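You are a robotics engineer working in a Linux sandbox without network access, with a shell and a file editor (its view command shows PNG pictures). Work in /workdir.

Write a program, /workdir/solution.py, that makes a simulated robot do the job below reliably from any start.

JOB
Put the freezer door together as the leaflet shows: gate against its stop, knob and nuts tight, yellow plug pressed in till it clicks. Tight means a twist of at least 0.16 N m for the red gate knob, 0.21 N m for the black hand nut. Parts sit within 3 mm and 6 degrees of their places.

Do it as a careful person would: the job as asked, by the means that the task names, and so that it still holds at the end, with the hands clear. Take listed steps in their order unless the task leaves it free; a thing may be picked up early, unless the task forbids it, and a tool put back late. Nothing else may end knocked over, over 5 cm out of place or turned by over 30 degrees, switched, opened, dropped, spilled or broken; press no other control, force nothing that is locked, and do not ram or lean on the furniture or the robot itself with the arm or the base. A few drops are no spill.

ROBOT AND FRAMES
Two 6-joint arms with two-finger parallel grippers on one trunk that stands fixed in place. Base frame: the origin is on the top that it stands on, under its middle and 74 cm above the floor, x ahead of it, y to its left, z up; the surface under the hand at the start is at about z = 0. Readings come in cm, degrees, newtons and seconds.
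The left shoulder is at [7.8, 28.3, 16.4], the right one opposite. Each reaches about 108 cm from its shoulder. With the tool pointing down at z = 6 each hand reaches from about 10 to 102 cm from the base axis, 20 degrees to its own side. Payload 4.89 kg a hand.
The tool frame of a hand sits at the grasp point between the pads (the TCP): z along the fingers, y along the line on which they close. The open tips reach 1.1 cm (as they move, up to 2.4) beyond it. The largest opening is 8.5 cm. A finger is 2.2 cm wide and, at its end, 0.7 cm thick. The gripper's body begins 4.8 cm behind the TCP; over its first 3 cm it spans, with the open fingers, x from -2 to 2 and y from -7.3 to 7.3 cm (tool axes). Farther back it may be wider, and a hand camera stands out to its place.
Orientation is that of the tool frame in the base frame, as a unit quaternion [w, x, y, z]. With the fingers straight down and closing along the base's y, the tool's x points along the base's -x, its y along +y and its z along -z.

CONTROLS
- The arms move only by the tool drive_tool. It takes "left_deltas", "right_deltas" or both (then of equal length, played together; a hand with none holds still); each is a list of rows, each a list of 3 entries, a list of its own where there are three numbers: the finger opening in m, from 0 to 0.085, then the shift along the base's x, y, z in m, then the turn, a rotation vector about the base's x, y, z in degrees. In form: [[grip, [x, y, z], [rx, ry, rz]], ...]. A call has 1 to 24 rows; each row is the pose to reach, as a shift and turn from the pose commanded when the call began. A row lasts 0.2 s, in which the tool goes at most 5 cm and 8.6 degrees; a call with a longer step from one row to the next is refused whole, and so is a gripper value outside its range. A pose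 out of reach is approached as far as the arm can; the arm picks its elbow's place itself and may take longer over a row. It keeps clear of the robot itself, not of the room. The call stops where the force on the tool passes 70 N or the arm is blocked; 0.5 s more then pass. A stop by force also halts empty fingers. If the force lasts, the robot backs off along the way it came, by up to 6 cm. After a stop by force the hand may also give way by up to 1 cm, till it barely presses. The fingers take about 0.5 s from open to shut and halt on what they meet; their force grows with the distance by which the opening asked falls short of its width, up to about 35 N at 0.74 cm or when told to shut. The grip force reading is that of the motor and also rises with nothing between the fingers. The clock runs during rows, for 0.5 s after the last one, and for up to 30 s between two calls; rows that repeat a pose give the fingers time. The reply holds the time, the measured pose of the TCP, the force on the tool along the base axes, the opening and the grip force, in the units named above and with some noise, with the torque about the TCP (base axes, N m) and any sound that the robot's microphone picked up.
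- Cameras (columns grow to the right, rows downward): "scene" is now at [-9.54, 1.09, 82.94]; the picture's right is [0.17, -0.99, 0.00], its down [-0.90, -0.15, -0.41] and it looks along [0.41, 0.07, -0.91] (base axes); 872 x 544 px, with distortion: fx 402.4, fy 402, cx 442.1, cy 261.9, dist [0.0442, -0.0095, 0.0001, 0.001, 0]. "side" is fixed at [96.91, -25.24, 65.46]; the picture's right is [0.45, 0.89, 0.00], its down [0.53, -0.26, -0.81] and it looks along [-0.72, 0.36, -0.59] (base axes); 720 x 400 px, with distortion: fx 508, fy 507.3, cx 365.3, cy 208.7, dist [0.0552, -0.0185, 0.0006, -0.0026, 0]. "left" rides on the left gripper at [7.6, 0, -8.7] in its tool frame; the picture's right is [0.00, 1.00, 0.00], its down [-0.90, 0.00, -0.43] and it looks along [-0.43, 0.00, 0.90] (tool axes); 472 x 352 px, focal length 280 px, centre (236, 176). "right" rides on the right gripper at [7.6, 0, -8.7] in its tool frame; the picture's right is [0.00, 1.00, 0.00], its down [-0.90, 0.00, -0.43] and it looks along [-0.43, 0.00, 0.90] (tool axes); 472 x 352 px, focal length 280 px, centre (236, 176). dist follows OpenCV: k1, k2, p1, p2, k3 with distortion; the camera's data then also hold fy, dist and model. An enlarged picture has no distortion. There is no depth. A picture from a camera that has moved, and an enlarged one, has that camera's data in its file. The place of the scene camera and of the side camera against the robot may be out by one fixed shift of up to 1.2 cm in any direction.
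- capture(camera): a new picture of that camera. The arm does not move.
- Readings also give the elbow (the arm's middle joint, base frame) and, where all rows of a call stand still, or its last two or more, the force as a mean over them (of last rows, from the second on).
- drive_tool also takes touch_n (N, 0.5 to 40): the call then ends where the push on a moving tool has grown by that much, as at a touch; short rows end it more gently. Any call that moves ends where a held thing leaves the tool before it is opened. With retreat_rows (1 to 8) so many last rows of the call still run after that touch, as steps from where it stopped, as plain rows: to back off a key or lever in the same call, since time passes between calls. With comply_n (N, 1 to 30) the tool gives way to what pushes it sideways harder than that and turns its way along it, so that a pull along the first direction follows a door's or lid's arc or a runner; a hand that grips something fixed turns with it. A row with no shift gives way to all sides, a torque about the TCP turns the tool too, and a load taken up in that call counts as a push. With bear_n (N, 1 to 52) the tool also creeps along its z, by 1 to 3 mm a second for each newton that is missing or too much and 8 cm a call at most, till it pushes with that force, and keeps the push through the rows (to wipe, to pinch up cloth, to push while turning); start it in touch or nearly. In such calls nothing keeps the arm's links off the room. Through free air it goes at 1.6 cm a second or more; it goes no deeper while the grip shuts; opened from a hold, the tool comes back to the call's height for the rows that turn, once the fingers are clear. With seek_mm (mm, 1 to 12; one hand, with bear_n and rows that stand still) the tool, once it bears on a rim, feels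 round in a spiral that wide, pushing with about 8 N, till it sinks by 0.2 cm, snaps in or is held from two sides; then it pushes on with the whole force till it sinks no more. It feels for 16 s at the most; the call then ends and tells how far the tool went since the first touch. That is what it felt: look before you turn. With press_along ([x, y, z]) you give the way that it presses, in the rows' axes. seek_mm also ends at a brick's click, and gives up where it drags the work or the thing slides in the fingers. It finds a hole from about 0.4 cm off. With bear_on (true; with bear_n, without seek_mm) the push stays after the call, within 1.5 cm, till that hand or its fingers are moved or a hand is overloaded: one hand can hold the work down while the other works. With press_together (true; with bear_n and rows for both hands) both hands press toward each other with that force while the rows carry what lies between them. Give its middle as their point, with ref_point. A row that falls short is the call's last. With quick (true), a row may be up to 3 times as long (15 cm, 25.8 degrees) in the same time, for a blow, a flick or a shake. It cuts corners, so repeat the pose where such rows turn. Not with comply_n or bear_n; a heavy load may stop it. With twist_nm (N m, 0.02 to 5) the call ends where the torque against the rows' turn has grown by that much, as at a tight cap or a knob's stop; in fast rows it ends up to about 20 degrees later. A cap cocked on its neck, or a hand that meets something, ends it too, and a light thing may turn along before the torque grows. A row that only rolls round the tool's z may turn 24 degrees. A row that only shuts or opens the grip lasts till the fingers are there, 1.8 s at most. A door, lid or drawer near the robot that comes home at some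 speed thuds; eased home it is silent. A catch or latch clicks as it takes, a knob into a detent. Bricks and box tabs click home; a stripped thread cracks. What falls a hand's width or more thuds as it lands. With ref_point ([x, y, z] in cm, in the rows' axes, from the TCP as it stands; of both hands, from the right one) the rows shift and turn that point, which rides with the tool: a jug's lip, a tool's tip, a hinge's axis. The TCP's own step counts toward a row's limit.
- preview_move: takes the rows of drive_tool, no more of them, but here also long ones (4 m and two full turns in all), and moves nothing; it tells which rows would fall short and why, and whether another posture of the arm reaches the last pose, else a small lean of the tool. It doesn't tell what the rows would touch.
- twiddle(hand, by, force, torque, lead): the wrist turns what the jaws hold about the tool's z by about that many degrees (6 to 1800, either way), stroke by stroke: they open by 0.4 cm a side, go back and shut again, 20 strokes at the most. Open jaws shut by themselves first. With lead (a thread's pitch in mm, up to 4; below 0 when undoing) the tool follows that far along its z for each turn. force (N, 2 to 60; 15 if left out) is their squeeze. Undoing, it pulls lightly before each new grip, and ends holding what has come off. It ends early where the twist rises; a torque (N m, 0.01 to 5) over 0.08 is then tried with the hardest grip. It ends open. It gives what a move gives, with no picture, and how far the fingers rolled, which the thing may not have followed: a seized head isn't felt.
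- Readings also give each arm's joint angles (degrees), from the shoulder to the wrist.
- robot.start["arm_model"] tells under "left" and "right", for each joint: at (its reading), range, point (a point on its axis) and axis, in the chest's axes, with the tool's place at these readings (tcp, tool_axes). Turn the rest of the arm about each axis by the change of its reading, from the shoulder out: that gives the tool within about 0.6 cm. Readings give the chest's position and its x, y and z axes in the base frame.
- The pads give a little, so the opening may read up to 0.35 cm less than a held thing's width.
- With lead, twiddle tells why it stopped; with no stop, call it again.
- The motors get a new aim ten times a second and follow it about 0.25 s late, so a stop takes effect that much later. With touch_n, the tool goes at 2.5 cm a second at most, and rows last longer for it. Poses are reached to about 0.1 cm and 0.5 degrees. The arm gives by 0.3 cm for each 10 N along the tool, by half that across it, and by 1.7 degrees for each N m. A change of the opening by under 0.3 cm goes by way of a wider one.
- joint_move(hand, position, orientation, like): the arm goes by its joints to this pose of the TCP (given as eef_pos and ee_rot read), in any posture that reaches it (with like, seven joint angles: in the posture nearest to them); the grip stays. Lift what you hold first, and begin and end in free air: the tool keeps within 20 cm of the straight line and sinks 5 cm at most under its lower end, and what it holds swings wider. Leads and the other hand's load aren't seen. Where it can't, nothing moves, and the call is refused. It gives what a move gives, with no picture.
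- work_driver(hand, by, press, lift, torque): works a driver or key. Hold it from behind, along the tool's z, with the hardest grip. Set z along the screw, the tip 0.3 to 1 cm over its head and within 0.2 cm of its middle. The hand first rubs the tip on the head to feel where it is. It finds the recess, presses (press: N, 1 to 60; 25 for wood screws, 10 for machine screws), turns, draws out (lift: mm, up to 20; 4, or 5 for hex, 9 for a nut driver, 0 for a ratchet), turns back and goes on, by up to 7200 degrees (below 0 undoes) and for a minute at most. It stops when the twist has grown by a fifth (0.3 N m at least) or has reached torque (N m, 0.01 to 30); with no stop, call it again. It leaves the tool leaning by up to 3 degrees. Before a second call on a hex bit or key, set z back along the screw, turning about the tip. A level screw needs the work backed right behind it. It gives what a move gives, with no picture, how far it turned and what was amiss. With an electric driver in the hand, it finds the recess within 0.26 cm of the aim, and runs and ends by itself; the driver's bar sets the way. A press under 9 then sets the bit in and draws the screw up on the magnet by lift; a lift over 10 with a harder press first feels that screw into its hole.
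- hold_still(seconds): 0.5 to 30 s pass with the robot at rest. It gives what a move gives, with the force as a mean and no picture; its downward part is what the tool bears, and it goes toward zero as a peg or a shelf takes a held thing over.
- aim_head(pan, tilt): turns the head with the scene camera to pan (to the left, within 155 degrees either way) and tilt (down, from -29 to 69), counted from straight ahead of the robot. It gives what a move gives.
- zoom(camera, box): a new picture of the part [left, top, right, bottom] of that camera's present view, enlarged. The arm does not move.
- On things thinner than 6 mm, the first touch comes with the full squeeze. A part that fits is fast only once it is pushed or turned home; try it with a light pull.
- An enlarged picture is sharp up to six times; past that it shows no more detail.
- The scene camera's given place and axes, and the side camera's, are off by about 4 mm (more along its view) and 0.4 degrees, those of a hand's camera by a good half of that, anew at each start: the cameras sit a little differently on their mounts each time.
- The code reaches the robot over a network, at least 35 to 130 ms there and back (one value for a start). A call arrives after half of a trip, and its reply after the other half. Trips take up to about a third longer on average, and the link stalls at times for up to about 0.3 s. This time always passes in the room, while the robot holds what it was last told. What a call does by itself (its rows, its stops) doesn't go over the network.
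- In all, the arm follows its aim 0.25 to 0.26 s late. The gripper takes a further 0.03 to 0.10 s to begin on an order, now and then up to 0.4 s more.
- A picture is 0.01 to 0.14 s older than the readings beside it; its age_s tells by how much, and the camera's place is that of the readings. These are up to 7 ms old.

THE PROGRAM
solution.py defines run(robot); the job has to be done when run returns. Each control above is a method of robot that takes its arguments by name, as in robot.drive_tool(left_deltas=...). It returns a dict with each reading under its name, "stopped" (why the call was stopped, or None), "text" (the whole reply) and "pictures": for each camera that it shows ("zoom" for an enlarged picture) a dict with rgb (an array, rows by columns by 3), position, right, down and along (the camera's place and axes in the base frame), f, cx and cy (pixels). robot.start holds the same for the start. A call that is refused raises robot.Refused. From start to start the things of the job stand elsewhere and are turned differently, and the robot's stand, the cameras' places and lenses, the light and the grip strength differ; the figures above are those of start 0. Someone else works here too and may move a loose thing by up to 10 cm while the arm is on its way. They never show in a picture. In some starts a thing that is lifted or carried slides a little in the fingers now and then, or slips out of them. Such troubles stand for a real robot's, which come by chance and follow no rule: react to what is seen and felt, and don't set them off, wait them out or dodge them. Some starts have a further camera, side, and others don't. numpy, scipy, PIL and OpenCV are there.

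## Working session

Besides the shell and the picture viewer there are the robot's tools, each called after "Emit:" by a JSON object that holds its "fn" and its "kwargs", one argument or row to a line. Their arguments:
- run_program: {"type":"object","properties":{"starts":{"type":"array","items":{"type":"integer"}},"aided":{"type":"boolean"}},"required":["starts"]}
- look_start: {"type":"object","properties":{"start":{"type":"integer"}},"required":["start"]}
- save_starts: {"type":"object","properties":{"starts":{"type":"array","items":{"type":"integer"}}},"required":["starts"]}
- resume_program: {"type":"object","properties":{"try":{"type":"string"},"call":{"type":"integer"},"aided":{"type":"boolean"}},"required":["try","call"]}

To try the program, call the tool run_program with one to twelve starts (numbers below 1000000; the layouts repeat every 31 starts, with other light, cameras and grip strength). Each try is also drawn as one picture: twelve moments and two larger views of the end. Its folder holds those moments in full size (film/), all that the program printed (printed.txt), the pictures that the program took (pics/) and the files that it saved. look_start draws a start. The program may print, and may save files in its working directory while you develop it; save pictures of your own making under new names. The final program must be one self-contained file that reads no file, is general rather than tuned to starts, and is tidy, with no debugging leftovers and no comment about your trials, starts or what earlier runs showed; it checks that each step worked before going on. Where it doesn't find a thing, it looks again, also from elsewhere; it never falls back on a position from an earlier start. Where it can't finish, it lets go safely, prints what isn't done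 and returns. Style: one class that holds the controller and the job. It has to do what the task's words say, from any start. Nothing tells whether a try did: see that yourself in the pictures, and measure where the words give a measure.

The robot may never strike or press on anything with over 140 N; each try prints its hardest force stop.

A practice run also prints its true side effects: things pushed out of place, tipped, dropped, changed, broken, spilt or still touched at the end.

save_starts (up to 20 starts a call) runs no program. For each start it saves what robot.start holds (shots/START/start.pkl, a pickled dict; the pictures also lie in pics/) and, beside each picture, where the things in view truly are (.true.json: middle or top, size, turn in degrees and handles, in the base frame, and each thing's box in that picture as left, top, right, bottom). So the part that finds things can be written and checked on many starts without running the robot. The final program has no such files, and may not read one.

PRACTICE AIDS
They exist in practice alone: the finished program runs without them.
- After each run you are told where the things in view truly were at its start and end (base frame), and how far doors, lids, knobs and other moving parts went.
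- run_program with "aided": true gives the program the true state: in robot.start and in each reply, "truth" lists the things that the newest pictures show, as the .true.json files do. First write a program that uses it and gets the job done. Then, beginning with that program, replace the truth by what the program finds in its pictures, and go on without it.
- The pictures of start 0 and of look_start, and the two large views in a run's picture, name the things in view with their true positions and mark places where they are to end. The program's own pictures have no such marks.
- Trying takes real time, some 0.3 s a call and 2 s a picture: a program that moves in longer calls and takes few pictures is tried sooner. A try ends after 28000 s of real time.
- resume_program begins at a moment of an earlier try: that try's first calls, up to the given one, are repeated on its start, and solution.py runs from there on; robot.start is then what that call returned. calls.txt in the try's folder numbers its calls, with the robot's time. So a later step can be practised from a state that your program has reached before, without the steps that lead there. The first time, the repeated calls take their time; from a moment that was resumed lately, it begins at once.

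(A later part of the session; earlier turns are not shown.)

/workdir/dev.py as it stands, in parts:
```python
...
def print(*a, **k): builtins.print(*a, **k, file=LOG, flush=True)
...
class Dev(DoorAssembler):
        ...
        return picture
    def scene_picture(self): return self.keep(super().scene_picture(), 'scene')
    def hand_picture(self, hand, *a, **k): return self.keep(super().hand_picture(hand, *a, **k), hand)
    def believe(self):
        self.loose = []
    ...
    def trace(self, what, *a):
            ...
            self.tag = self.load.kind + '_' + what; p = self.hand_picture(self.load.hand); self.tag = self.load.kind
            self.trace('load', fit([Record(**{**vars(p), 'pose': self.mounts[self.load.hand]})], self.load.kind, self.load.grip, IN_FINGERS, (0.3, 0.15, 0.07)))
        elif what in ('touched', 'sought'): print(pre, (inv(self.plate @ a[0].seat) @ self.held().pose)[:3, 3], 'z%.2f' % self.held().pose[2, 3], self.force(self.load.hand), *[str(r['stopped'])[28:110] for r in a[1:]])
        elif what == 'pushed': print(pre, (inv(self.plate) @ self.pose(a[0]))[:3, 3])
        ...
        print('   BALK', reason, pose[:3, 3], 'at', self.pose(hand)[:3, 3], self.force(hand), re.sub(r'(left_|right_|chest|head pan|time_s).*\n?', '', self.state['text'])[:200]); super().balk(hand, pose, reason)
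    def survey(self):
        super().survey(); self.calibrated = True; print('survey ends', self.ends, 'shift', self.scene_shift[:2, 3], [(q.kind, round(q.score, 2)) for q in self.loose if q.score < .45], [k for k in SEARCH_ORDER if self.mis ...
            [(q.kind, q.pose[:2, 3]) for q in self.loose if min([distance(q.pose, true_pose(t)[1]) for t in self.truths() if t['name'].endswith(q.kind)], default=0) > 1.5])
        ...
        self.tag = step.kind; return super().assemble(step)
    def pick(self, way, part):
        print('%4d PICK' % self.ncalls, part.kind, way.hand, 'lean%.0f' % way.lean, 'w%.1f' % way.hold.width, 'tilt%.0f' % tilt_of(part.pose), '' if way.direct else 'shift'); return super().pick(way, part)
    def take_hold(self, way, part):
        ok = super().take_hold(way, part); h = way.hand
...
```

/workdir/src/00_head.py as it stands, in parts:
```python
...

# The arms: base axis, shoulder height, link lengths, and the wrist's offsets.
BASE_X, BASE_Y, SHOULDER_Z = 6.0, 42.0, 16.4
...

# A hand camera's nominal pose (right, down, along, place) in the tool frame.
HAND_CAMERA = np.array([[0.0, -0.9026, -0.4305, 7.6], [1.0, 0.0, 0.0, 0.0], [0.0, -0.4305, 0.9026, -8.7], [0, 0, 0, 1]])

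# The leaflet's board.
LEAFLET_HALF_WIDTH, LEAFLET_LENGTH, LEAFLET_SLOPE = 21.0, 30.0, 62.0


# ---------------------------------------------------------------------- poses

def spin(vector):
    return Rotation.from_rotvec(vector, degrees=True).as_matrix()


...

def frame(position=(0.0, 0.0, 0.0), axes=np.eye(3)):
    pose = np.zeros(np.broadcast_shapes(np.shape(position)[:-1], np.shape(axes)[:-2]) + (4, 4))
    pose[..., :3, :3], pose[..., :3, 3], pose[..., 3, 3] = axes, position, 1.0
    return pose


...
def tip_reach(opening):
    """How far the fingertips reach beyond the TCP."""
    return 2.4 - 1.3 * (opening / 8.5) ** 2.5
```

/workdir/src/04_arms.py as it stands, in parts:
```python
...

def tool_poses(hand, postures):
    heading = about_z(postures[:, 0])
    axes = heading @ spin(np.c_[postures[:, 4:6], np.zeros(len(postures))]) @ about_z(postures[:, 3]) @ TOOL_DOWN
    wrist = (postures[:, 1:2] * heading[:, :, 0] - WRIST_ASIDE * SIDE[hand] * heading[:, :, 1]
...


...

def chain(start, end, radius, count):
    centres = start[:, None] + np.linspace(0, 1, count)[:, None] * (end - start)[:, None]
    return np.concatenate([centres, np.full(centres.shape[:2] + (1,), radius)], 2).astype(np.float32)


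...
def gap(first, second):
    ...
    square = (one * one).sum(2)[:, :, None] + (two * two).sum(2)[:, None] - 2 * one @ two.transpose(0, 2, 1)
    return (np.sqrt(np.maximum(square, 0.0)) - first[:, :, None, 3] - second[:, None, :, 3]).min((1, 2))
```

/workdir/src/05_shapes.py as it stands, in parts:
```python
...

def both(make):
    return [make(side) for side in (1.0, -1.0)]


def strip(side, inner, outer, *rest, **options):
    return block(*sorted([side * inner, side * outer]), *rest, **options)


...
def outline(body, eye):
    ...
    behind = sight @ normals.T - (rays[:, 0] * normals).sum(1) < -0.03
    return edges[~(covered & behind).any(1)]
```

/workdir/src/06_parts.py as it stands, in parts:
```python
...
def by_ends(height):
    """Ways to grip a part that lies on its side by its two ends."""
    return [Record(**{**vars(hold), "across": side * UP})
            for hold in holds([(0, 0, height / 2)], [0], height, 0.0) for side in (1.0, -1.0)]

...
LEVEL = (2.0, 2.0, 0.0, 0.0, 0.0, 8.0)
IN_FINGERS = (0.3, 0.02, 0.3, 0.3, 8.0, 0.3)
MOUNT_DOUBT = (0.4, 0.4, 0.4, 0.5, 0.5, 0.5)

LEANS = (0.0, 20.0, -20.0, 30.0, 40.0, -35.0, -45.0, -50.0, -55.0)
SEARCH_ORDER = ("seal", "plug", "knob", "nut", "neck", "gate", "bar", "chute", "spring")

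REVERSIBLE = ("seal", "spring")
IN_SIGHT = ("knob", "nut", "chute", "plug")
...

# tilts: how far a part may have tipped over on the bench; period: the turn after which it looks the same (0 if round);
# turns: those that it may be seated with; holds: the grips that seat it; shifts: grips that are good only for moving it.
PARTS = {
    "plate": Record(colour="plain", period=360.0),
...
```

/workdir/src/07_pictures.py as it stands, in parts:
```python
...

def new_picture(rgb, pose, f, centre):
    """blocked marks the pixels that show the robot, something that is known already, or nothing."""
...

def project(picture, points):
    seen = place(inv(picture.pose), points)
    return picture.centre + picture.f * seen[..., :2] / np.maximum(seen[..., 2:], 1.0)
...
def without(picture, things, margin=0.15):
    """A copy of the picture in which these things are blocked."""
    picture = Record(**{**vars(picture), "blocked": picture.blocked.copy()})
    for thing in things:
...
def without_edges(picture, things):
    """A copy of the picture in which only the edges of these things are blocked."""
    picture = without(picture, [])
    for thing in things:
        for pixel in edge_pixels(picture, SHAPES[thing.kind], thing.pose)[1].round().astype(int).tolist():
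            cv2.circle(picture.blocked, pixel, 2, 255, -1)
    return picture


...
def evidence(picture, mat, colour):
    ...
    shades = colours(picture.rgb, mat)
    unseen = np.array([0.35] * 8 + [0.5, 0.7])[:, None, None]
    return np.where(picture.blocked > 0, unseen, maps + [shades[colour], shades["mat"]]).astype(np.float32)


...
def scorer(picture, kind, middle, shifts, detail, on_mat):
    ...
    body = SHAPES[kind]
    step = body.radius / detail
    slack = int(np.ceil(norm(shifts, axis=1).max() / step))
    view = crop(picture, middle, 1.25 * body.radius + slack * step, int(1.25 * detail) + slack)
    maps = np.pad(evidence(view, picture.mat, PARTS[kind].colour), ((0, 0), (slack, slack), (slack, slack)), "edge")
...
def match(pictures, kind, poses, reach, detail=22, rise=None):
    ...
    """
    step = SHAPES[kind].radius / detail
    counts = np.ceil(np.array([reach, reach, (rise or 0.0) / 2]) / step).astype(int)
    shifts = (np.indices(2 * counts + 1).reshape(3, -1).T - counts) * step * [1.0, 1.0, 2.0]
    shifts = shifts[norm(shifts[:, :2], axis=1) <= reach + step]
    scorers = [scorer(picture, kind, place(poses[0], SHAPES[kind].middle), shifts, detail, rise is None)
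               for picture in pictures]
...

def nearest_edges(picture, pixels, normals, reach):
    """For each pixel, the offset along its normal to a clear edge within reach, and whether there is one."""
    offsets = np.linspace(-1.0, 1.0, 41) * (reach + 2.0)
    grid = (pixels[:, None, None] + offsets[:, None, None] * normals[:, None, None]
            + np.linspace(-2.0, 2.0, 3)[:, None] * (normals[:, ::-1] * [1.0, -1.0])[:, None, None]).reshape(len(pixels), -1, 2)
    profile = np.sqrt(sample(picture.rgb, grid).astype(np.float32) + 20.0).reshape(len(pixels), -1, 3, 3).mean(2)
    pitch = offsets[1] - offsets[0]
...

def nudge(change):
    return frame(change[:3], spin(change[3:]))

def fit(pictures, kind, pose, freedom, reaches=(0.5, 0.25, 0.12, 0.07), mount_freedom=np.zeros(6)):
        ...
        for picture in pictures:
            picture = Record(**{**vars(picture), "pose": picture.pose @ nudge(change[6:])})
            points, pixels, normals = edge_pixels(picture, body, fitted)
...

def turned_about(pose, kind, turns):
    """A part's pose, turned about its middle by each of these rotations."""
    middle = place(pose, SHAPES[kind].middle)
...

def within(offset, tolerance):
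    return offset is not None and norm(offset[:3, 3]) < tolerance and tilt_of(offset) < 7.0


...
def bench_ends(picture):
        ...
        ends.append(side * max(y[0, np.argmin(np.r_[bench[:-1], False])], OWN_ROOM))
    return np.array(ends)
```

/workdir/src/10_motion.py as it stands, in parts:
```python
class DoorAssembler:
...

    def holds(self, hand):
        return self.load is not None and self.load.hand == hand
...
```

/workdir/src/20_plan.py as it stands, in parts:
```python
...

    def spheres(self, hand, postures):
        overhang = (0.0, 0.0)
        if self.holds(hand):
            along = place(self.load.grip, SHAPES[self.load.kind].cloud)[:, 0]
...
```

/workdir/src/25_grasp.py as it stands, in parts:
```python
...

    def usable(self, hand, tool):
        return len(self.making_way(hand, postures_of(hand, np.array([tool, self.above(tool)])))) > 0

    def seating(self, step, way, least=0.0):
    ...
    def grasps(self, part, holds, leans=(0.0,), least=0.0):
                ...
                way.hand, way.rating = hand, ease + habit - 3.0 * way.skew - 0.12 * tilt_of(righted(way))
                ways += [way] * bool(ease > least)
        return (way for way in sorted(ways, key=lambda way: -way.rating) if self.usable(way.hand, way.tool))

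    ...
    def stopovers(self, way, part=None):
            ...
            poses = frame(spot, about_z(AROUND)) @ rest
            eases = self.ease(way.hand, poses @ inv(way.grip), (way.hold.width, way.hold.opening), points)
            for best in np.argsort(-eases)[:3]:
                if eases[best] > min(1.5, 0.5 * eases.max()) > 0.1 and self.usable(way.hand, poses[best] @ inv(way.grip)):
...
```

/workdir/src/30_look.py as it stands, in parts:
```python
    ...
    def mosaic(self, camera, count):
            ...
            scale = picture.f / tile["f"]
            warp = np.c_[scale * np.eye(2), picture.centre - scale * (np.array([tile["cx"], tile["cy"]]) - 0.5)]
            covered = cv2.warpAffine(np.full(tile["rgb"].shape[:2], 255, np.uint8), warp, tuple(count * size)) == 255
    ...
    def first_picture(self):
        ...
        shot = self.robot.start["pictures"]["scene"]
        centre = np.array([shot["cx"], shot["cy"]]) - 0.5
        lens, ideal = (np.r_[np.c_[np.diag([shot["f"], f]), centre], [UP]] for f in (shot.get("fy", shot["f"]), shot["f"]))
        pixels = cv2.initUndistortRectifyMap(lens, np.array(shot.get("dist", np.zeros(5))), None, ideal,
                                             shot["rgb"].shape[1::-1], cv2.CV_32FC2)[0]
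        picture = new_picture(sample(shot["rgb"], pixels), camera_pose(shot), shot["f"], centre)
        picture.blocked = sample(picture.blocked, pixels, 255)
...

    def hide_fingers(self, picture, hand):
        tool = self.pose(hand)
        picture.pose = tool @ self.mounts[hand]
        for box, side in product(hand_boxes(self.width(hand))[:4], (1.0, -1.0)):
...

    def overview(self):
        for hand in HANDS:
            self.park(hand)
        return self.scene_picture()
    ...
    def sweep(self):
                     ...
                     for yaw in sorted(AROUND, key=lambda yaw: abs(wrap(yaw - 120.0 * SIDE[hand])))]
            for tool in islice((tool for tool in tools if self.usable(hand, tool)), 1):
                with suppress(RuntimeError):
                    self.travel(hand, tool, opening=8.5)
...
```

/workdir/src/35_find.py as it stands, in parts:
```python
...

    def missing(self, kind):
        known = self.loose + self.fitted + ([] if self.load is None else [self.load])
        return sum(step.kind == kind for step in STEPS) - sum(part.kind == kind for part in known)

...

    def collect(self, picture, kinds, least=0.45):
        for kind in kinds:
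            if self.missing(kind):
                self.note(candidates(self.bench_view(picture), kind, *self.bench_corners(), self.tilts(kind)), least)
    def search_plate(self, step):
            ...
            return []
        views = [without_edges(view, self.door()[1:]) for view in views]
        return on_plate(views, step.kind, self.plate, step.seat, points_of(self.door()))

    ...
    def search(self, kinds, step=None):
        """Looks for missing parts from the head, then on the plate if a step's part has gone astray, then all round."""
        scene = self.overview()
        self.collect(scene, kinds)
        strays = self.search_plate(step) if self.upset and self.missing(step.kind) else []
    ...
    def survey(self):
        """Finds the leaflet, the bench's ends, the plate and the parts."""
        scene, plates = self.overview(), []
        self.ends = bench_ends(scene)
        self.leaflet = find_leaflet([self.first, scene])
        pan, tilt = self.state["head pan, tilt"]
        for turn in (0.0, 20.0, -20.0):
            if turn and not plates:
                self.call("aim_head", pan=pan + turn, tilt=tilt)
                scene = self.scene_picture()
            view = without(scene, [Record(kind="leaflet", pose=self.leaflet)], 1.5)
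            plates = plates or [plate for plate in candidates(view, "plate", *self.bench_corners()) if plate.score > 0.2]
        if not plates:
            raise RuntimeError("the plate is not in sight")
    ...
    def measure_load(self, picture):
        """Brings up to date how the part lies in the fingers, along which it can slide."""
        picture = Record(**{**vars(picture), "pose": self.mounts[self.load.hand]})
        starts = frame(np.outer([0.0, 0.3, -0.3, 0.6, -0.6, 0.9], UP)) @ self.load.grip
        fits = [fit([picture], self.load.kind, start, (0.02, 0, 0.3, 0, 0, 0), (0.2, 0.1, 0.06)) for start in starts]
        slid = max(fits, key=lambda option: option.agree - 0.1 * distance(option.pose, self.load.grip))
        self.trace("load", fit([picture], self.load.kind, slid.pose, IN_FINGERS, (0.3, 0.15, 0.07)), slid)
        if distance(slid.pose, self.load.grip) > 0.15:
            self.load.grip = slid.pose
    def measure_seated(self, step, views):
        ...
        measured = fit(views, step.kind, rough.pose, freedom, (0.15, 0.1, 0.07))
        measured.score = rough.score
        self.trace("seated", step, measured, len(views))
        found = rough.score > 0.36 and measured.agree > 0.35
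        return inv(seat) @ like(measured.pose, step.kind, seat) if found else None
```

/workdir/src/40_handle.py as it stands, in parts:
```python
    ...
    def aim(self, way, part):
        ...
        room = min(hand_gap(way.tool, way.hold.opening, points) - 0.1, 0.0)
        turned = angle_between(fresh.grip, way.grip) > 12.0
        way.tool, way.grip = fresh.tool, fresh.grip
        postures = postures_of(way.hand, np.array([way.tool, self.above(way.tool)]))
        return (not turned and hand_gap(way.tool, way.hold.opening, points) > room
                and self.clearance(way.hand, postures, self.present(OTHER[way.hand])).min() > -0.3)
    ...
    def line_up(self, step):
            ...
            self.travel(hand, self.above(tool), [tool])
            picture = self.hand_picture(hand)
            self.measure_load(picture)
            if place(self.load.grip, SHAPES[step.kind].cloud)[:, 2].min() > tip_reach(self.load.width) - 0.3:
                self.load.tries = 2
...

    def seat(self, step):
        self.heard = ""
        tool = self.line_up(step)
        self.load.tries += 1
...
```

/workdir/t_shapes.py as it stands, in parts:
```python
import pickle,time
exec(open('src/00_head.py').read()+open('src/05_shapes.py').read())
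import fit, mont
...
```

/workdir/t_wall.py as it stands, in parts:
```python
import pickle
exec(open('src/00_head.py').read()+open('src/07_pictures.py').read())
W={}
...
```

```bash
cd /workdir && cat > e1.py <<'EOF'
from sub import sub
sub('src/07_pictures.py',
'''    """A copy of the picture in which only the edges of these things are blocked."""
    picture = without(picture, [])
    for thing in things:
        for pixel in edge_pixels(picture, SHAPES[thing.kind], thing.pose)[1].round().astype(int).tolist():
            cv2.circle(picture.blocked, pixel, 2, 255, -1)
    return picture
''','''    """A copy of the picture in which the edges of these things don't count, but their colour does."""
    edges = np.zeros_like(picture.blocked)
    for thing in things:
        for pixel in edge_pixels(picture, SHAPES[thing.kind], thing.pose)[1].round().astype(int).tolist():
            cv2.circle(edges, pixel, 2, KNOWN_EDGE, -1)
    return changed(picture, blocked=np.maximum(picture.blocked, edges))
''',
'''    unseen = np.array([0.35] * 8 + [0.5, 0.7])[:, None, None]
    return np.where(picture.blocked > 0, unseen, maps + [shades[colour], shades["mat"]]).astype(np.float32)
''','''    limit, unseen = np.array([[0] * 8 + [KNOWN_EDGE] * 2, [0.35] * 8 + [0.5, 0.7]])[:, :, None, None]
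    return np.where(picture.blocked > limit, unseen, maps + [shades[colour], shades["mat"]]).astype(np.float32)
''',
'''Record(**{**vars(picture), "blocked": picture.blocked.copy()})''','changed(picture, blocked=picture.blocked.copy())',
'''Record(**{**vars(picture), "pose": picture.pose @ nudge(change[6:])})''','changed(picture, pose=picture.pose @ nudge(change[6:]))',
'''def new_picture(rgb''','''# The mark in a picture's mask for the edges of a known thing; a pixel that is wholly blocked has 255.
KNOWN_EDGE = 100


def new_picture(rgb''')
sub('src/06_parts.py','''Record(**{**vars(hold), "across": side * UP})''','changed(hold, across=side * UP)')
sub('src/00_head.py','''def spin(vector):''','''def changed(record, **fields):
    return Record(**{**vars(record), **fields})


def spin(vector):''')
sub('src/35_find.py','''Record(**{**vars(picture), "pose": self.mounts[self.load.hand]})''','changed(picture, pose=self.mounts[self.load.hand])',
'''        views = [without_edges(view, self.door()[1:]) for view in views]
''','''        showing = [part for part in self.door()[1:] if part.kind != "seal"]
        views = [without_edges(view, showing) for view in views]
''',
'''        self.trace("load", fit([picture], self.load.kind, slid.pose, IN_FINGERS, (0.3, 0.15, 0.07)), slid)
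''','''        self.trace("load", slid)
''',
'''        measured.score = rough.score
        self.trace("seated", step, measured, len(views))
''','''        self.trace("seated", step, changed(measured, score=rough.score), len(views))
''')
sub('src/30_look.py','''            for tool in islice((tool for tool in tools if self.usable(hand, tool)), 1):
''','''            roomy = np.array(tools)[self.clearance(hand, postures_of(hand, np.array(tools))) > 2.0]
            for tool in islice((tool for tool in roomy if self.usable(hand, tool)), 1):
''')
EOF
python3 e1.py; cat > t_x.py <<'EOF'
from lib import *
for n in (0,2,4,9,14,16):
    j=offline(n); j.ends=pickle.load(open('walls.pkl','rb'))[n]; out=[]
    for hand,(x,y) in product(HANDS, ((10.0, 18.0), (38.0, 18.0), (38.0, 48.0), (16.0, 60.0))):
        Y=sorted(AROUND, key=lambda yaw: abs(wrap(yaw - 120.0 * SIDE[hand])))
        T=np.array([frame([x, y * SIDE[hand], 26.0] - 11.0 * about_z(yaw)[:, 0], tool_axes(yaw)) for yaw in Y]); c=j.clearance(hand,postures_of(hand,T))
        a=[Y[i] for i in np.flatnonzero(c>0)][:1]; b=[Y[i] for i in np.flatnonzero(c>2)][:1]; out.append(f'{a and int(a[0])}/{b and int(b[0])}')
    print(n,*out)
EOF
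./py t_x.py; awk 'length>120{print FILENAME": "FNR": "$0}' src/*.py; python3 -m pyflakes --version; python3 -m pycodestyle --version; cat lint.py
```

```text
0 90/90 120/120 120/120 120/150 []/[] 240/240 []/[] []/[]
2 180/180 120/120 120/120 120/[] 180/180 240/240 240/240 []/[]
4 90/90 120/120 120/120 120/150 180/150 240/240 240/240 240/[]
9 210/240 120/120 120/120 []/[] 270/270 240/240 240/240 240/210
14 240/[] 120/120 []/[] []/[] 270/270 240/240 240/240 240/210
16 90/90 120/120 120/120 120/150 120/120 240/240 300/[] []/[]
src/04_arms.py: 61:         "forearm": [chain(elbow - 14.7 * aside, elbow - 2.7 * aside, 5.6, 4), chain(elbow - 0.7 * aside, wrist1, 4.0, 11)],
src/04_arms.py: 63:         "hand": [chain(wrist3 - 2 * z, tcp - 8.5 * z, 4.1, 6), chain(tcp - 4.5 * x - 11 * z, tcp - 4.5 * x - 8 * z, 1.8, 2),
src/04_arms.py: 67:         "fingers": both(lambda s: chain(tip + s * (half + 0.5) * y - 3.5 * z, tip + s * (half + 0.3) * y - 1.1 * z, 1.1, 3)),
src/05_shapes.py: 24:     return solid(np.stack([at[0] + radius * np.cos(angle), at[1] + radius * np.sin(angle), height + 0 * angle], 2), spacing)
src/05_shapes.py: 80:     "knob": shape(turned([(0.3, 0), (1.05, 0), (1.46, 0.9), (1.46, 1.95), (1.07, 2.75), (0.8, 2.9), (0, 2.9), (0, 1), (0.3, 1)])),
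src/05_shapes.py: 81:     "bar": shape(block(-6.58, 6.58, -1.09, 1.09, 0.0, 1.2, corner=0.8), *both(lambda s: pin(STUD_X * s, 0, 0.476, -0.05, 1.25))),
src/05_shapes.py: 83:     "nut": shape(turned([(0.435, 0), (0.75, 0), (0.75, 0.6), (1.525, 0.6), (1.525, 1.72), (0.435, 1.78)], count=36, lobes=0.08)),
src/05_shapes.py: 87:     "neck": shape(turned([(1.5, 0), (1.75, 0), (1.75, 0.63), (2.14, 0.63), (2.14, 4.83), (1.92, 4.83), (1.92, 1.0), (1.5, 0.9)],
src/05_shapes.py: 89:     "plug": shape(turned([(0, 0), (1.6, 0), (1.85, 0.7), (2.4, 0.7), (2.4, 1.07), (0.9, 1.07), (0.9, 2.62), (0, 2.65)], count=36)),
src/06_parts.py: 32:         grasp = corner - inward * np.clip((spot[2] - bottom_of(part.kind, part.pose) - 0.2) / -(axes @ inward)[2], 0.2, 1.0)
src/06_parts.py: 78: # turns: those that it may be seated with; holds: the grips that seat it; shifts: grips that are good only for moving it.
src/06_parts.py: 109:     """seat: where the part's bottom ends in the plate's frame; entry and release: its heights at first touch and when let go."""
src/07_pictures.py: 85:     maps = {"red": ramp(red - green, 0.6, 0.9), "yellow": ramp(green - blue, 0.6, 0.9), "mat": ramp(red - blue, 0.32, 0.14)}
src/07_pictures.py: 107:     maps = [(((dx * np.cos(angle) + dy * np.sin(angle)) ** 2).sum(2) / total) ** 3 for angle in np.arange(8) * np.pi / 8]
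src/07_pictures.py: 132:     for face, upward in zip((project(picture, corners[front]) * 16).astype(np.int32), (facing[front, 2] > 0.4).tolist()):
src/07_pictures.py: 148:     moved = np.clip(project(view, middle + shifts) - project(view, middle), -slack, slack).round().astype(int)[:, ::-1] + slack
src/07_pictures.py: 185:             + np.linspace(-2.0, 2.0, 3)[:, None] * (normals[:, ::-1] * [1.0, -1.0])[:, None, None]).reshape(len(pixels), -1, 2)
src/07_pictures.py: 220:             slopes.append(np.c_[outer, np.radians(np.cross(arm, outer)), -pull, -np.radians(np.cross(seen, pull))][good] * doubt)
src/07_pictures.py: 278:     shade = colours(picture.rgb[::thin, ::thin], picture.mat)[PARTS[kind].colour] * (picture.blocked[::thin, ::thin] == 0)
src/07_pictures.py: 281:     _, cell, counts = np.unique(np.floor(points[:, :2] / cell_size(kind)), axis=0, return_inverse=True, return_counts=True)
src/07_pictures.py: 311:         rough = [match([picture], kind, turned_about(frame(seed - middle_of(rest)) @ rest.pose, kind, yaws(kind, tilt, 15.0)),
src/07_pictures.py: 369:     shown = np.pad(np.where(picture.blocked > 0, np.nan, colours(picture.rgb, picture.mat)["mat"]), 1, constant_values=np.nan)
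src/20_plan.py: 7:         beyond = np.stack([board[..., 0] - LEAFLET_LENGTH, np.abs(board[..., 1]) - LEAFLET_HALF_WIDTH, board[..., 2]], -1)
src/25_grasp.py: 81:                 if eases[best] > min(1.5, 0.5 * eases.max()) > 0.1 and self.usable(way.hand, poses[best] @ inv(way.grip)):
src/30_look.py: 11:         picture = new_picture(np.zeros((*(count * size[::-1]), 3), np.uint8), None, count * plain["f"], count * centre - 0.5)
src/30_look.py: 33:         lens, ideal = (np.r_[np.c_[np.diag([shot["f"], f]), centre], [UP]] for f in (shot.get("fy", shot["f"]), shot["f"]))
src/30_look.py: 68:         return self.hide_fingers(new_picture(shot["rgb"], None, shot["f"], np.array([shot["cx"], shot["cy"]]) - 0.5), hand)
src/35_find.py: 78:             plates = plates or [plate for plate in candidates(view, "plate", *self.bench_corners()) if plate.score > 0.2]
src/35_find.py: 108:             for guess in candidates(picture, part.kind, middle[:2] - reach, middle[:2] + reach, self.tilts(part.kind))[:1]:
src/40_handle.py: 78:         gripped = fit([self.hand_picture(hand)], part.kind, self.held().pose, (0.15, 0.15, 0, 0, 0, 0), (0.3, 0.15, 0.07))
import ast
t=ast.parse(open('/workdir/solution.py').read())
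C={c.name:{f.name for f in c.body if isinstance(f,ast.FunctionDef)}|{x.id for a in c.body if isinstance(a,ast.Assign) for x in a.targets} for c in t.body if isinstance(c,ast.ClassDef)}
print(C['Dev']&C['DoorAssembler'])
for c in t.body:
    if isinstance(c,ast.ClassDef):
        A={n.attr for n in ast.walk(c) if isinstance(n,ast.Attribute) and isinstance(n.value,ast.Name) and n.value.id=='self' and isinstance(n.ctx,ast.Store)}
        U={n.attr for n in ast.walk(c) if isinstance(n,ast.Attribute) and isinstance(n.value,ast.Name) and n.value.id=='self' and isinstance(n.ctx,ast.Load)}
        C[c.name+'A']=A; print(c.name,'clash',A&(C['DoorAssembler']),'undefined',U-A-C[c.name]-C['DoorAssembler']-C['DoorAssemblerA'])
print(C['DevA']&C['DoorAssemblerA'])
import builtins
G={n.name for n in t.body if isinstance(n,(ast.FunctionDef,ast.ClassDef))}|{n.id for n in ast.walk(t) if isinstance(n,ast.Name) and isinstance(n.ctx,ast.Store)}|{a.arg for a in ast.walk(t) if isinstance(a,ast.arg)}|{(a.asname or a.name) for a in ast.walk(t) if isinstance(a,ast.alias)}|{n.name for n in ast.walk(t) if isinstance(n,(ast.FunctionDef,ast.ExceptHandler))}
L={n.id for n in ast.walk(t) if isinstance(n,ast.Name) and isinstance(n.ctx,ast.Load)}
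print('unknown',L-G-set(dir(builtins)),'unused',{n.name for n in t.body if isinstance(n,ast.FunctionDef)}-L)
python3.13: No module named pyflakes
python3.13: No module named pycodestyle
```

```bash
cd /workdir && cat > e1.py <<'EOF'
import re
from sub import sub
sub('src/30_look.py','''            roomy = np.array(tools)[self.clearance(hand, postures_of(hand, np.array(tools))) > 2.0]
            for tool in islice((tool for tool in roomy if self.usable(hand, tool)), 1):
''','''            unfolded = np.array(tools)[postures_of(hand, np.array(tools))[:, 1] > 17.0]
            for tool in islice((tool for tool in unfolded if self.usable(hand, tool)), 1):
''',
'''        picture = new_picture(np.zeros((*(count * size[::-1]), 3), np.uint8), None, count * plain["f"], count * centre - 0.5)
''','''        canvas = np.zeros((*(count * size[::-1]), 3), np.uint8)
        picture = new_picture(canvas, None, count * plain["f"], count * centre - 0.5)
''',
'''scale * (np.array([tile["cx"], tile["cy"]]) - 0.5)]''','''scale * optical_centre(tile)]''',
'''        centre = np.array([shot["cx"], shot["cy"]]) - 0.5
        lens, ideal = (np.r_[np.c_[np.diag([shot["f"], f]), centre], [UP]] for f in (shot.get("fy", shot["f"]), shot["f"]))
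''','''        f, centre = shot["f"], optical_centre(shot)
        lens, ideal = (np.r_[np.c_[np.diag([f, fy]), centre], [UP]] for fy in (shot.get("fy", f), f))
''',
'''camera_pose(shot), shot["f"], centre)''','''camera_pose(shot), f, centre)''',
'''new_picture(shot["rgb"], None, shot["f"], np.array([shot["cx"], shot["cy"]]) - 0.5), hand)''','''new_picture(shot["rgb"], None, shot["f"], optical_centre(shot)), hand)''',
'''    def scene_picture(self):
''','''    def scene_picture(self):
        """The scene camera's enlarged view, with the camera's place corrected."""
''',
'''    def hide_fingers(self, picture, hand):
''','''    def hide_fingers(self, picture, hand):
        """Gives a hand's picture its pose, and blocks the fingers in it."""
''',
'''    def overview(self):
''','''    def overview(self):
        """The scene picture with both arms out of the way."""
''')
sub('src/00_head.py','''# The arms: base axis''','''# The arms: base axis''',
'''# ---------------------------------------------------------------------- poses

def changed(record, **fields):
    return''','''def changed(record, **fields):
    """A copy of a record in which these fields differ."""
    return''',
'''def spin(vector):
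''','''# ---------------------------------------------------------------------- poses

def spin(vector):
''',
'''# A hand camera's nominal pose (right, down, along, place) in the tool frame.
HAND_CAMERA = np.array([[0.0, -0.9026, -0.4305, 7.6], [1.0, 0.0, 0.0, 0.0], [0.0, -0.4305, 0.9026, -8.7], [0, 0, 0, 1]])
''','''# A hand camera's nominal pose (right, down, along, place) in the tool frame.
HAND_CAMERA = np.array([[0.0, -0.9026, -0.4305, 7.6],
                        [1.0, 0.0, 0.0, 0.0],
                        [0.0, -0.4305, 0.9026, -8.7],
                        [0.0, 0.0, 0.0, 1.0]])
''',
'''def frame(position=(0.0, 0.0, 0.0), axes=np.eye(3)):
''','''def frame(position=(0.0, 0.0, 0.0), axes=np.eye(3)):
    """A pose, or a stack of poses, from positions and axes."""
''',
'''    return 2.4 - 1.3 * (opening / 8.5) ** 2.5
''','''    return 2.4 - 1.3 * (opening / 8.5) ** 2.5

''')
sub('src/04_arms.py',
'''def tool_poses(hand, postures):
''','''def tool_poses(hand, postures):
    """The reverse of postures_of."""
''',
'''def chain(start, end, radius, count):
''','''def both(make):
    return [make(side) for side in (1.0, -1.0)]


def chain(start, end, radius, count):
    """For each posture, a row of spheres from one point to another."""
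''',
'''        "forearm": [chain(elbow - 14.7 * aside, elbow - 2.7 * aside, 5.6, 4), chain(elbow - 0.7 * aside, wrist1, 4.0, 11)],
''','''        "forearm": [chain(elbow - 14.7 * aside, elbow - 2.7 * aside, 5.6, 4),
                    chain(elbow - 0.7 * aside, wrist1, 4.0, 11)],
''',
'''        "hand": [chain(wrist3 - 2 * z, tcp - 8.5 * z, 4.1, 6), chain(tcp - 4.5 * x - 11 * z, tcp - 4.5 * x - 8 * z, 1.8, 2),
''','''        "hand": [chain(wrist3 - 2 * z, tcp - 8.5 * z, 4.1, 6),
                 chain(tcp - 4.5 * x - 11 * z, tcp - 4.5 * x - 8 * z, 1.8, 2),
''',
'''        "fingers": both(lambda s: chain(tip + s * (half + 0.5) * y - 3.5 * z, tip + s * (half + 0.3) * y - 1.1 * z, 1.1, 3)),
''','''        "fingers": both(lambda s: chain(tip + s * (half + 0.5) * y - 3.5 * z,
                                        tip + s * (half + 0.3) * y - 1.1 * z, 1.1, 3)),
''',
'''second[:, None, :, 3]).min((1, 2))


''','''second[:, None, :, 3]).min((1, 2))

''')
s=open('src/05_shapes.py').read(); open('src/05_shapes.py','w').write(re.sub(r'\bturned\(','lathed(',s))
sub('src/05_shapes.py',
'''def both(make):
    return [make(side) for side in (1.0, -1.0)]


''','',
'''def strip(side, inner, outer, *rest, **options):
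''','''def strip(side, inner, outer, *rest, **options):
    """A block to one side of the middle."""
''',
'''    return solid(np.stack([at[0] + radius * np.cos(angle), at[1] + radius * np.sin(angle), height + 0 * angle], 2), spacing)
''','''    x, y = at[0] + radius * np.cos(angle), at[1] + radius * np.sin(angle)
    return solid(np.stack(np.broadcast_arrays(x, y, height), 2), spacing)
''',
'''    "knob": shape(lathed([(0.3, 0), (1.05, 0), (1.46, 0.9), (1.46, 1.95), (1.07, 2.75), (0.8, 2.9), (0, 2.9), (0, 1), (0.3, 1)])),
    "bar": shape(block(-6.58, 6.58, -1.09, 1.09, 0.0, 1.2, corner=0.8), *both(lambda s: pin(STUD_X * s, 0, 0.476, -0.05, 1.25))),
''','''    "knob": shape(lathed([(0.3, 0), (1.05, 0), (1.46, 0.9), (1.46, 1.95), (1.07, 2.75), (0.8, 2.9), (0, 2.9), (0, 1),
                          (0.3, 1)])),
    "bar": shape(block(-6.58, 6.58, -1.09, 1.09, 0.0, 1.2, corner=0.8),
                 *both(lambda s: pin(STUD_X * s, 0, 0.476, -0.05, 1.25))),
''',
'''(0.435, 1.78)], count=36, lobes=0.08)),''','''(0.435, 1.78)],
                        count=36, lobes=0.08)),''',
'''(1.92, 1.0), (1.5, 0.9)],
                         count=36)),''','''(1.92, 1.0),
                          (1.5, 0.9)], count=36)),''',
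'''(0, 2.65)], count=36)),''','''(0, 2.65)],
                         count=36)),''',
'''    return edges[~(covered & behind).any(1)]

''','''    return edges[~(covered & behind).any(1)]

''')
s=open('src/06_parts.py').read(); s=re.sub(r'(?<![\w.])holds\(','holds_at(',s); s=re.sub(r'(?<![\w.])step\(','fitting(',s); open('src/06_parts.py','w').write(s)
sub('src/06_parts.py',
'''        grasp = corner - inward * np.clip((spot[2] - bottom_of(part.kind, part.pose) - 0.2) / -(axes @ inward)[2], 0.2, 1.0)
''','''        depth = spot[2] - bottom_of(part.kind, part.pose) - 0.2
        grasp = corner - inward * np.clip(depth / -(axes @ inward)[2], 0.2, 1.0)
''',
'''IN_FINGERS = (0.3, 0.02, 0.3, 0.3, 8.0, 0.3)
''','''SLIDING = (0.02, 0.0, 0.3, 0.0, 0.0, 0.0)
''',
'''LEANS = (0.0''','''# The leans of the tool with which a part is tried when an upright hand won't do, and the order of searching.
LEANS = (0.0''',
'''REVERSIBLE = (''','''# The parts that are the same upside down, and those that can be checked on the finished door.
REVERSIBLE = (''',
'''# tilts: how far a part may have tipped over on the bench; period: the turn after which it looks the same (0 if round);
# turns: those that it may be seated with; holds: the grips that seat it; shifts: grips that are good only for moving it.
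''','''# tilts: how far a part may have tipped over on the bench; period: the turn after which it looks the same (0 if round);
# turns: those that it may be seated with; holds: the grips that seat it; shifts: grips good only for moving it.
''',
'''    """seat: where the part's bottom ends in the plate's frame; entry and release: its heights at first touch and when let go."""
''','''    """A step of the leaflet.

    seat is where the part's bottom ends in the plate's frame, entry its height at the first touch, and release that at
    which the grip ends. short is how far from its stop it goes in, twist what it must be tightened to in N m, and
    stacked tells that it goes onto the part before it, which is loose.
    """
''')
sub('src/07_pictures.py',
'''def project(picture, points):
''','''def optical_centre(shot):
    return np.array([shot["cx"], shot["cy"]]) - 0.5


def project(picture, points):
''',
'''    maps = {"red": ramp(red - green, 0.6, 0.9), "yellow": ramp(green - blue, 0.6, 0.9), "mat": ramp(red - blue, 0.32, 0.14)}
''','''    maps = {"red": ramp(red - green, 0.6, 0.9), "yellow": ramp(green - blue, 0.6, 0.9),
            "mat": ramp(red - blue, 0.32, 0.14)}
''',
'''    maps = [(((dx * np.cos(angle) + dy * np.sin(angle)) ** 2).sum(2) / total) ** 3 for angle in np.arange(8) * np.pi / 8]
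''','''    maps = [(((dx * np.cos(angle) + dy * np.sin(angle)) ** 2).sum(2) / total) ** 3
            for angle in np.arange(8) * np.pi / 8]
''',
'''    for face, upward in zip((project(picture, corners[front]) * 16).astype(np.int32), (facing[front, 2] > 0.4).tolist()):
''','''    faces = (project(picture, corners[front]) * 16).astype(np.int32)
    for face, upward in zip(faces, (facing[front, 2] > 0.4).tolist()):
''',
'''    step = body.radius / detail
    slack = int(np.ceil(norm(shifts, axis=1).max() / step))
    view = crop(picture, middle, 1.25 * body.radius + slack * step,''','''    pitch = body.radius / detail
    slack = int(np.ceil(norm(shifts, axis=1).max() / pitch))
    view = crop(picture, middle, 1.25 * body.radius + slack * pitch,''',
'''    moved = np.clip(project(view, middle + shifts) - project(view, middle), -slack, slack).round().astype(int)[:, ::-1] + slack
''','''    moved = project(view, middle + shifts) - project(view, middle)
    moved = np.clip(moved, -slack, slack).round().astype(int)[:, ::-1] + slack
''',
'''    step = SHAPES[kind].radius / detail
    counts = np.ceil(np.array([reach, reach, (rise or 0.0) / 2]) / step).astype(int)
    shifts = (np.indices(2 * counts + 1).reshape(3, -1).T - counts) * step * [1.0, 1.0, 2.0]
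    shifts = shifts[norm(shifts[:, :2], axis=1) <= reach + step]
''','''    pitch = SHAPES[kind].radius / detail
    counts = np.ceil(np.array([reach, reach, (rise or 0.0) / 2]) / pitch).astype(int)
    shifts = (np.indices(2 * counts + 1).reshape(3, -1).T - counts) * pitch * [1.0, 1.0, 2.0]
    shifts = shifts[norm(shifts[:, :2], axis=1) <= reach + pitch]
''',
'''    grid = (pixels[:, None, None] + offsets[:, None, None] * normals[:, None, None]
            + np.linspace(-2.0, 2.0, 3)[:, None] * (normals[:, ::-1] * [1.0, -1.0])[:, None, None]).reshape(len(pixels), -1, 2)
''','''    across, along = normals[:, None, None], (normals[:, ::-1] * [1.0, -1.0])[:, None, None]
    grid = pixels[:, None, None] + offsets[:, None, None] * across + np.linspace(-2.0, 2.0, 3)[:, None] * along
    grid = grid.reshape(len(pixels), -1, 2)
''',
'''    """For each pixel, the offset along its normal to a clear edge within reach, and whether there is one."""''',
'''    """For each pixel, the offset along its normal to an edge within reach, whether it is clear, and whether in view."""''',
'''            slopes.append(np.c_[outer, np.radians(np.cross(arm, outer)), -pull, -np.radians(np.cross(seen, pull))][good] * doubt)
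''','''            slope = np.c_[outer, np.radians(np.cross(arm, outer)), -pull, -np.radians(np.cross(seen, pull))]
            slopes.append(slope[good] * doubt)
''',
'''    shade = colours(picture.rgb[::thin, ::thin], picture.mat)[PARTS[kind].colour] * (picture.blocked[::thin, ::thin] == 0)
    points = ground(picture, np.argwhere(shade > 0.5)[:, ::-1] * thin, height)
''','''    shade = colours(picture.rgb[::thin, ::thin], picture.mat)[PARTS[kind].colour]
    pixels = np.argwhere((shade > 0.5) & (picture.blocked[::thin, ::thin] == 0))[:, ::-1] * thin
    points = ground(picture, pixels, height)
''',
'''    _, cell, counts = np.unique(np.floor(points[:, :2] / cell_size(kind)), axis=0, return_inverse=True, return_counts=True)
''','''    cells = np.floor(points[:, :2] / cell_size(kind))
    _, cell, counts = np.unique(cells, axis=0, return_inverse=True, return_counts=True)
''',
'''        rough = [match([picture], kind, turned_about(frame(seed - middle_of(rest)) @ rest.pose, kind, yaws(kind, tilt, 15.0)),
                       0.9 * cell_size(kind) + 1.0, 14) for seed in seeds(picture, kind, middle_of(rest)[2], low, high)]
''','''        poses, middle = turned_about(rest.pose, kind, yaws(kind, tilt, 15.0)), middle_of(rest)
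        rough = [match([picture], kind, frame(seed - middle) @ poses, 0.9 * cell_size(kind) + 1.0, 14)
                 for seed in seeds(picture, kind, middle[2], low, high)]
''',
'''    shown = np.pad(np.where(picture.blocked > 0, np.nan, colours(picture.rgb, picture.mat)["mat"]), 1, constant_values=np.nan)
    return lambda points: shown[tuple(np.moveaxis(
        np.clip(project(picture, points)[..., ::-1] + 1.5, 0, np.array(shown.shape) - 1).astype(int), -1, 0))]
''','''    shown = np.where(picture.blocked > 0, np.nan, colours(picture.rgb, picture.mat)["mat"])
    shown = np.pad(shown, 1, constant_values=np.nan)

    def look_up(points):
        cells = np.clip(project(picture, points)[..., ::-1] + 1.5, 0, np.array(shown.shape) - 1).astype(int)
        return shown[cells[..., 0], cells[..., 1]]

    return look_up
''',
'''def within(offset, tolerance):
''','''def within(offset, tolerance):
    """Whether a part was seen, and stands upright so near its seat."""
''',
'''def nudge(change):
''','''# ---------------------------------------------------------------------- fitting shapes to edges

def nudge(change):
''',
'''def turned_about(pose, kind, turns):
''','''# ---------------------------------------------------------------------- searching pictures

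def turned_about(pose, kind, turns):
''',
'''    return ends''' if False else '''    return np.array(ends)
''','''    return np.array(ends)

''')
s=open('src/07_pictures.py').read()
a=s.index('def nearest_edges'); m='# ---------------------------------------------------------------------- fitting shapes to edges\n\n'; s=s.replace(m,''); s=s[:a]+m+s[a:]; open('src/07_pictures.py','w').write(s)
import glob
for f in glob.glob('src/*.py')+['ghost.py','dev.py']:
    s=open(f).read(); open(f,'w').write(s.replace('self.holds(','self.carries(').replace('def holds(self','def carries(self'))
sub('src/20_plan.py',
'''        beyond = np.stack([board[..., 0] - LEAFLET_LENGTH, np.abs(board[..., 1]) - LEAFLET_HALF_WIDTH, board[..., 2]], -1)
''','''        along, across, off = np.moveaxis(board, -1, 0)
        beyond = np.stack([along - LEAFLET_LENGTH, np.abs(across) - LEAFLET_HALF_WIDTH, off], -1)
''',
'''    def spheres(self, hand, postures):
''','''    def spheres(self, hand, postures):
        """The spheres that cover an arm and what it holds."""
''')
sub('src/25_grasp.py',
'''            eases = self.ease(way.hand, poses @ inv(way.grip), (way.hold.width, way.hold.opening), points)
''','''            tools = poses @ inv(way.grip)
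            eases = self.ease(way.hand, tools, (way.hold.width, way.hold.opening), points)
''','''self.usable(way.hand, poses[best] @ inv(way.grip)):''','''self.usable(way.hand, tools[best]):''',
'''                ways += [way] * bool(ease > least)
''','''                if ease > least:
                    ways.append(way)
''',
'''    def usable(self, hand, tool):
''','''    def usable(self, hand, tool):
        """Whether the hand can go down to this pose, with the other arm out of the way."""
''')
sub('src/35_find.py',
'''            plates = plates or [plate for plate in candidates(view, "plate", *self.bench_corners()) if plate.score > 0.2]
        if not plates:
            raise RuntimeError("the plate is not in sight")
        self.plate = plates[0].pose
        for hand in HANDS:
            self.calibrate(hand)
        self.scene_shift = frame((self.plate - plates[0].pose)[:3, 3])
''','''XX
        self.plate = seen
        for hand in HANDS:
            self.calibrate(hand)
        self.scene_shift = frame((self.plate - seen)[:3, 3])
''',
'''        scene, plates = self.overview(), []
''','''        scene = self.overview()
''',
'''        pan, tilt = self.state["head pan, tilt"]
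        for turn in (0.0, 20.0, -20.0):
            if turn and not plates:
                self.call("aim_head", pan=pan + turn, tilt=tilt)
                scene = self.scene_picture()
            view = without(scene, [Record(kind="leaflet", pose=self.leaflet)], 1.5)
XX
''','''        scene, seen = self.find_plate(scene)
''',
'''    def survey(self):
''','''    def find_plate(self, scene):
        """Finds the plate in the scene picture, or else with the head turned. Gives the picture and the pose."""
        pan, tilt = self.state["head pan, tilt"]
        for turn in (0.0, 20.0, -20.0):
            if turn:
                self.call("aim_head", pan=pan + turn, tilt=tilt)
                scene = self.scene_picture()
            view = without(scene, [Record(kind="leaflet", pose=self.leaflet)], 1.5)
            plates = candidates(view, "plate", *self.bench_corners())
            if plates and plates[0].score > 0.2:
                return scene, plates[0].pose
        raise RuntimeError("the plate is not in sight")

    def survey(self):
''',
'''            for guess in candidates(picture, part.kind, middle[:2] - reach, middle[:2] + reach, self.tilts(part.kind))[:1]:
''','''            guesses = candidates(picture, part.kind, middle[:2] - reach, middle[:2] + reach, self.tilts(part.kind))
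            for guess in guesses[:1]:
''',
'''start, (0.02, 0, 0.3, 0, 0, 0), (0.2''','''start, SLIDING, (0.2''',
'''    def missing(self, kind):
''','''    def missing(self, kind):
        """How many parts of a kind are not accounted for."""
''',
'''    def collect(self, picture, kinds, least=0.45):
''','''    def collect(self, picture, kinds, least=0.45):
        """Notes the missing parts of these kinds that a picture shows on the bench."""
''')
sub('src/40_handle.py',
'''        gripped = fit([self.hand_picture(hand)], part.kind, self.held().pose, (0.15, 0.15, 0, 0, 0, 0), (0.3, 0.15, 0.07))
''','''        picture = self.hand_picture(hand)
        gripped = fit([picture], part.kind, self.held().pose, (0.15, 0.15, 0, 0, 0, 0), (0.3, 0.15, 0.07))
''',
'''        turned = angle_between(fresh.grip, way.grip) > 12.0
''','''        same_grip = angle_between(fresh.grip, way.grip) <= 12.0
''','''        return (not turned and hand_gap''','''        return (same_grip and hand_gap''',
'''    def pick(self, way, part):
''','''    def pick(self, way, part):
        """Grips a part, measures how it lies in the fingers, and lifts it."""
''',
'''    def seat(self, step):
''','''    def seat(self, step):
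        """Puts the held part into its seat, and keeps hold of it."""
''')
sub('dev.py',"            self.trace('load', fit([Record(**{**vars(p), 'pose': self.mounts[self.load.hand]})], self.load.kind, self.load.grip, IN_FINGERS, (0.3, 0.15, 0.07)))\n","")
EOF
python3 e1.py && ./mk.sh && ./py lint.py; awk 'length>120{print FILENAME": "FNR": "$0}' src/*.py; sed -n '/^AROUND/,$p' src/06_parts.py
```

```text
{'call', '__init__', 'trace', 'pick', 'hand_picture', 'balk', 'scene_picture', 'survey', 'assemble', 'take_hold'}
DoorAssembler clash set() undefined set()
Dev clash set() undefined set()
{'load', 'loose', 'plate', 'leaflet'}
unknown set() unused {'run'}
AROUND = np.arange(0.0, 360.0, 30.0)

# tilts: how far a part may have tipped over on the bench; period: the turn after which it looks the same (0 if round);
# turns: those that it may be seated with; holds: the grips that seat it; shifts: grips good only for moving it.
PARTS = {
    "plate": Record(colour="plain", period=360.0),
    "seal": Record(colour="red", tilts=(0, 90), period=0.0, turns=AROUND,
                   holds=[hold for yaw in AROUND
                          for hold in holds_at([about_z(yaw) @ [0, 2.22, 1.4]], [yaw, yaw + 180], 0.9, 0.92)],
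                   shifts=holds_at([(0, 0, 1.0)], AROUND, 5.26, 0.4)),
    "gate": Record(colour="plain", tilts=(0,), period=360.0, turns=[0.0],
                   holds=holds_at([(0, KNOB_Y, 1.8)], [90, 270], 3.2, 0.85),
                   shifts=(holds_at([(0, KNOB_Y, 1.8)], [0, 180], 2.2, 0.85)
                           + holds_at([(0, -2.5, 0.4)], [90, 270], 5.8, 0.15))),
    "knob": Record(colour="red", tilts=(0, 90, 180), period=0.0, turns=AROUND,
                   holds=holds_at([(0, 0, 1.45)], AROUND, 2.9, 0.45), shifts=by_ends(2.9)),
    "bar": Record(colour="plain", tilts=(0,), period=180.0, turns=[0.0, 180.0],
                  holds=holds_at([(0, 0, 0.9)], [0, 180], 2.2, 0.6),
                  shifts=holds_at([(-3.5, 0, 0.8), (3.5, 0, 0.8)], [0, 180], 2.2, 0.25)),
    "spring": Record(colour="plain", tilts=(0, 90), period=0.0, turns=AROUND,
                     holds=holds_at([(0, 0, 1.2)], AROUND, 1.44, 0.45), shifts=by_ends(1.95)),
    "nut": Record(colour="plain", tilts=(0, 37, 90, 180), period=60.0, turns=AROUND,
                  holds=holds_at([(0, 0, 1.2)], AROUND, 3.15, 0.45), shifts=by_ends(1.78)),
    "chute": Record(colour="plain", tilts=(0, 90, -90), period=360.0, turns=[0.0],
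                    holds=holds_at([(0, -0.75, 3.6)], [0, 180], 0.3, 2.2),
                    shifts=holds_at([(0, -0.3, 3.2)], [90, 270], 4.8, 1.9) + by_ends(4.97)),
    "neck": Record(colour="plain", tilts=(0, 90, 180), period=0.0, turns=AROUND,
                   holds=holds_at([(0, 0, 3.0)], AROUND, 4.26, 1.6), shifts=by_ends(4.83)),
    "plug": Record(colour="yellow", tilts=(0, 134), period=0.0, turns=AROUND,
                   holds=holds_at([(0, 0, 2.0)], AROUND, 1.78, 1.3), shifts=holds_at([(0, 0, 0.9)], AROUND, 4.8, 0.2)),
}


def fitting(name, kind, seat, entry, release, short=0.0, twist=0.0, stacked=False):
    """A step of the leaflet.

    seat is where the part's bottom ends in the plate's frame, entry its height at the first touch, and release that at
    which the grip ends. short is how far from its stop it goes in, twist what it must be tightened to in N m, and
    stacked tells that it goes onto the part before it, which is loose.
    """
    return Record(name=name, kind=kind, seat=frame(seat), entry=entry, release=release, short=short, twist=twist,
                  stacked=stacked)


STEPS = [fitting("seal", "seal", (0, PORT_Y, 1.0), 1.7, 1.0),
         fitting("gate", "gate", (0, GATE_Y, 2.6), 3.13, 2.6, short=0.3),
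         fitting("knob", "knob", (0, GATE_Y + KNOB_Y, 5.2), 6.2, 5.82, twist=0.16, stacked=True),
         fitting("bar", "bar", (0, PORT_Y, 3.24), 8.0, 4.3),
         fitting("first spring", "spring", (STUD_X, PORT_Y, 4.43), 8.0, 4.43),
         fitting("second spring", "spring", (-STUD_X, PORT_Y, 4.43), 8.0, 4.43),
         fitting("first nut", "nut", (STUD_X, PORT_Y, 6.4), 8.0, 7.17, twist=0.21),
         fitting("second nut", "nut", (-STUD_X, PORT_Y, 6.4), 8.0, 7.17, twist=0.21),
         fitting("chute", "chute", (0, PIN_Y, 1.7), 3.1, 1.7),
         fitting("neck", "neck", (0, FILLER_Y, 1.05), 1.7, 1.05),
         fitting("plug", "plug", (0, FILLER_Y, 5.21), 5.88, 5.21, stacked=True)]
```

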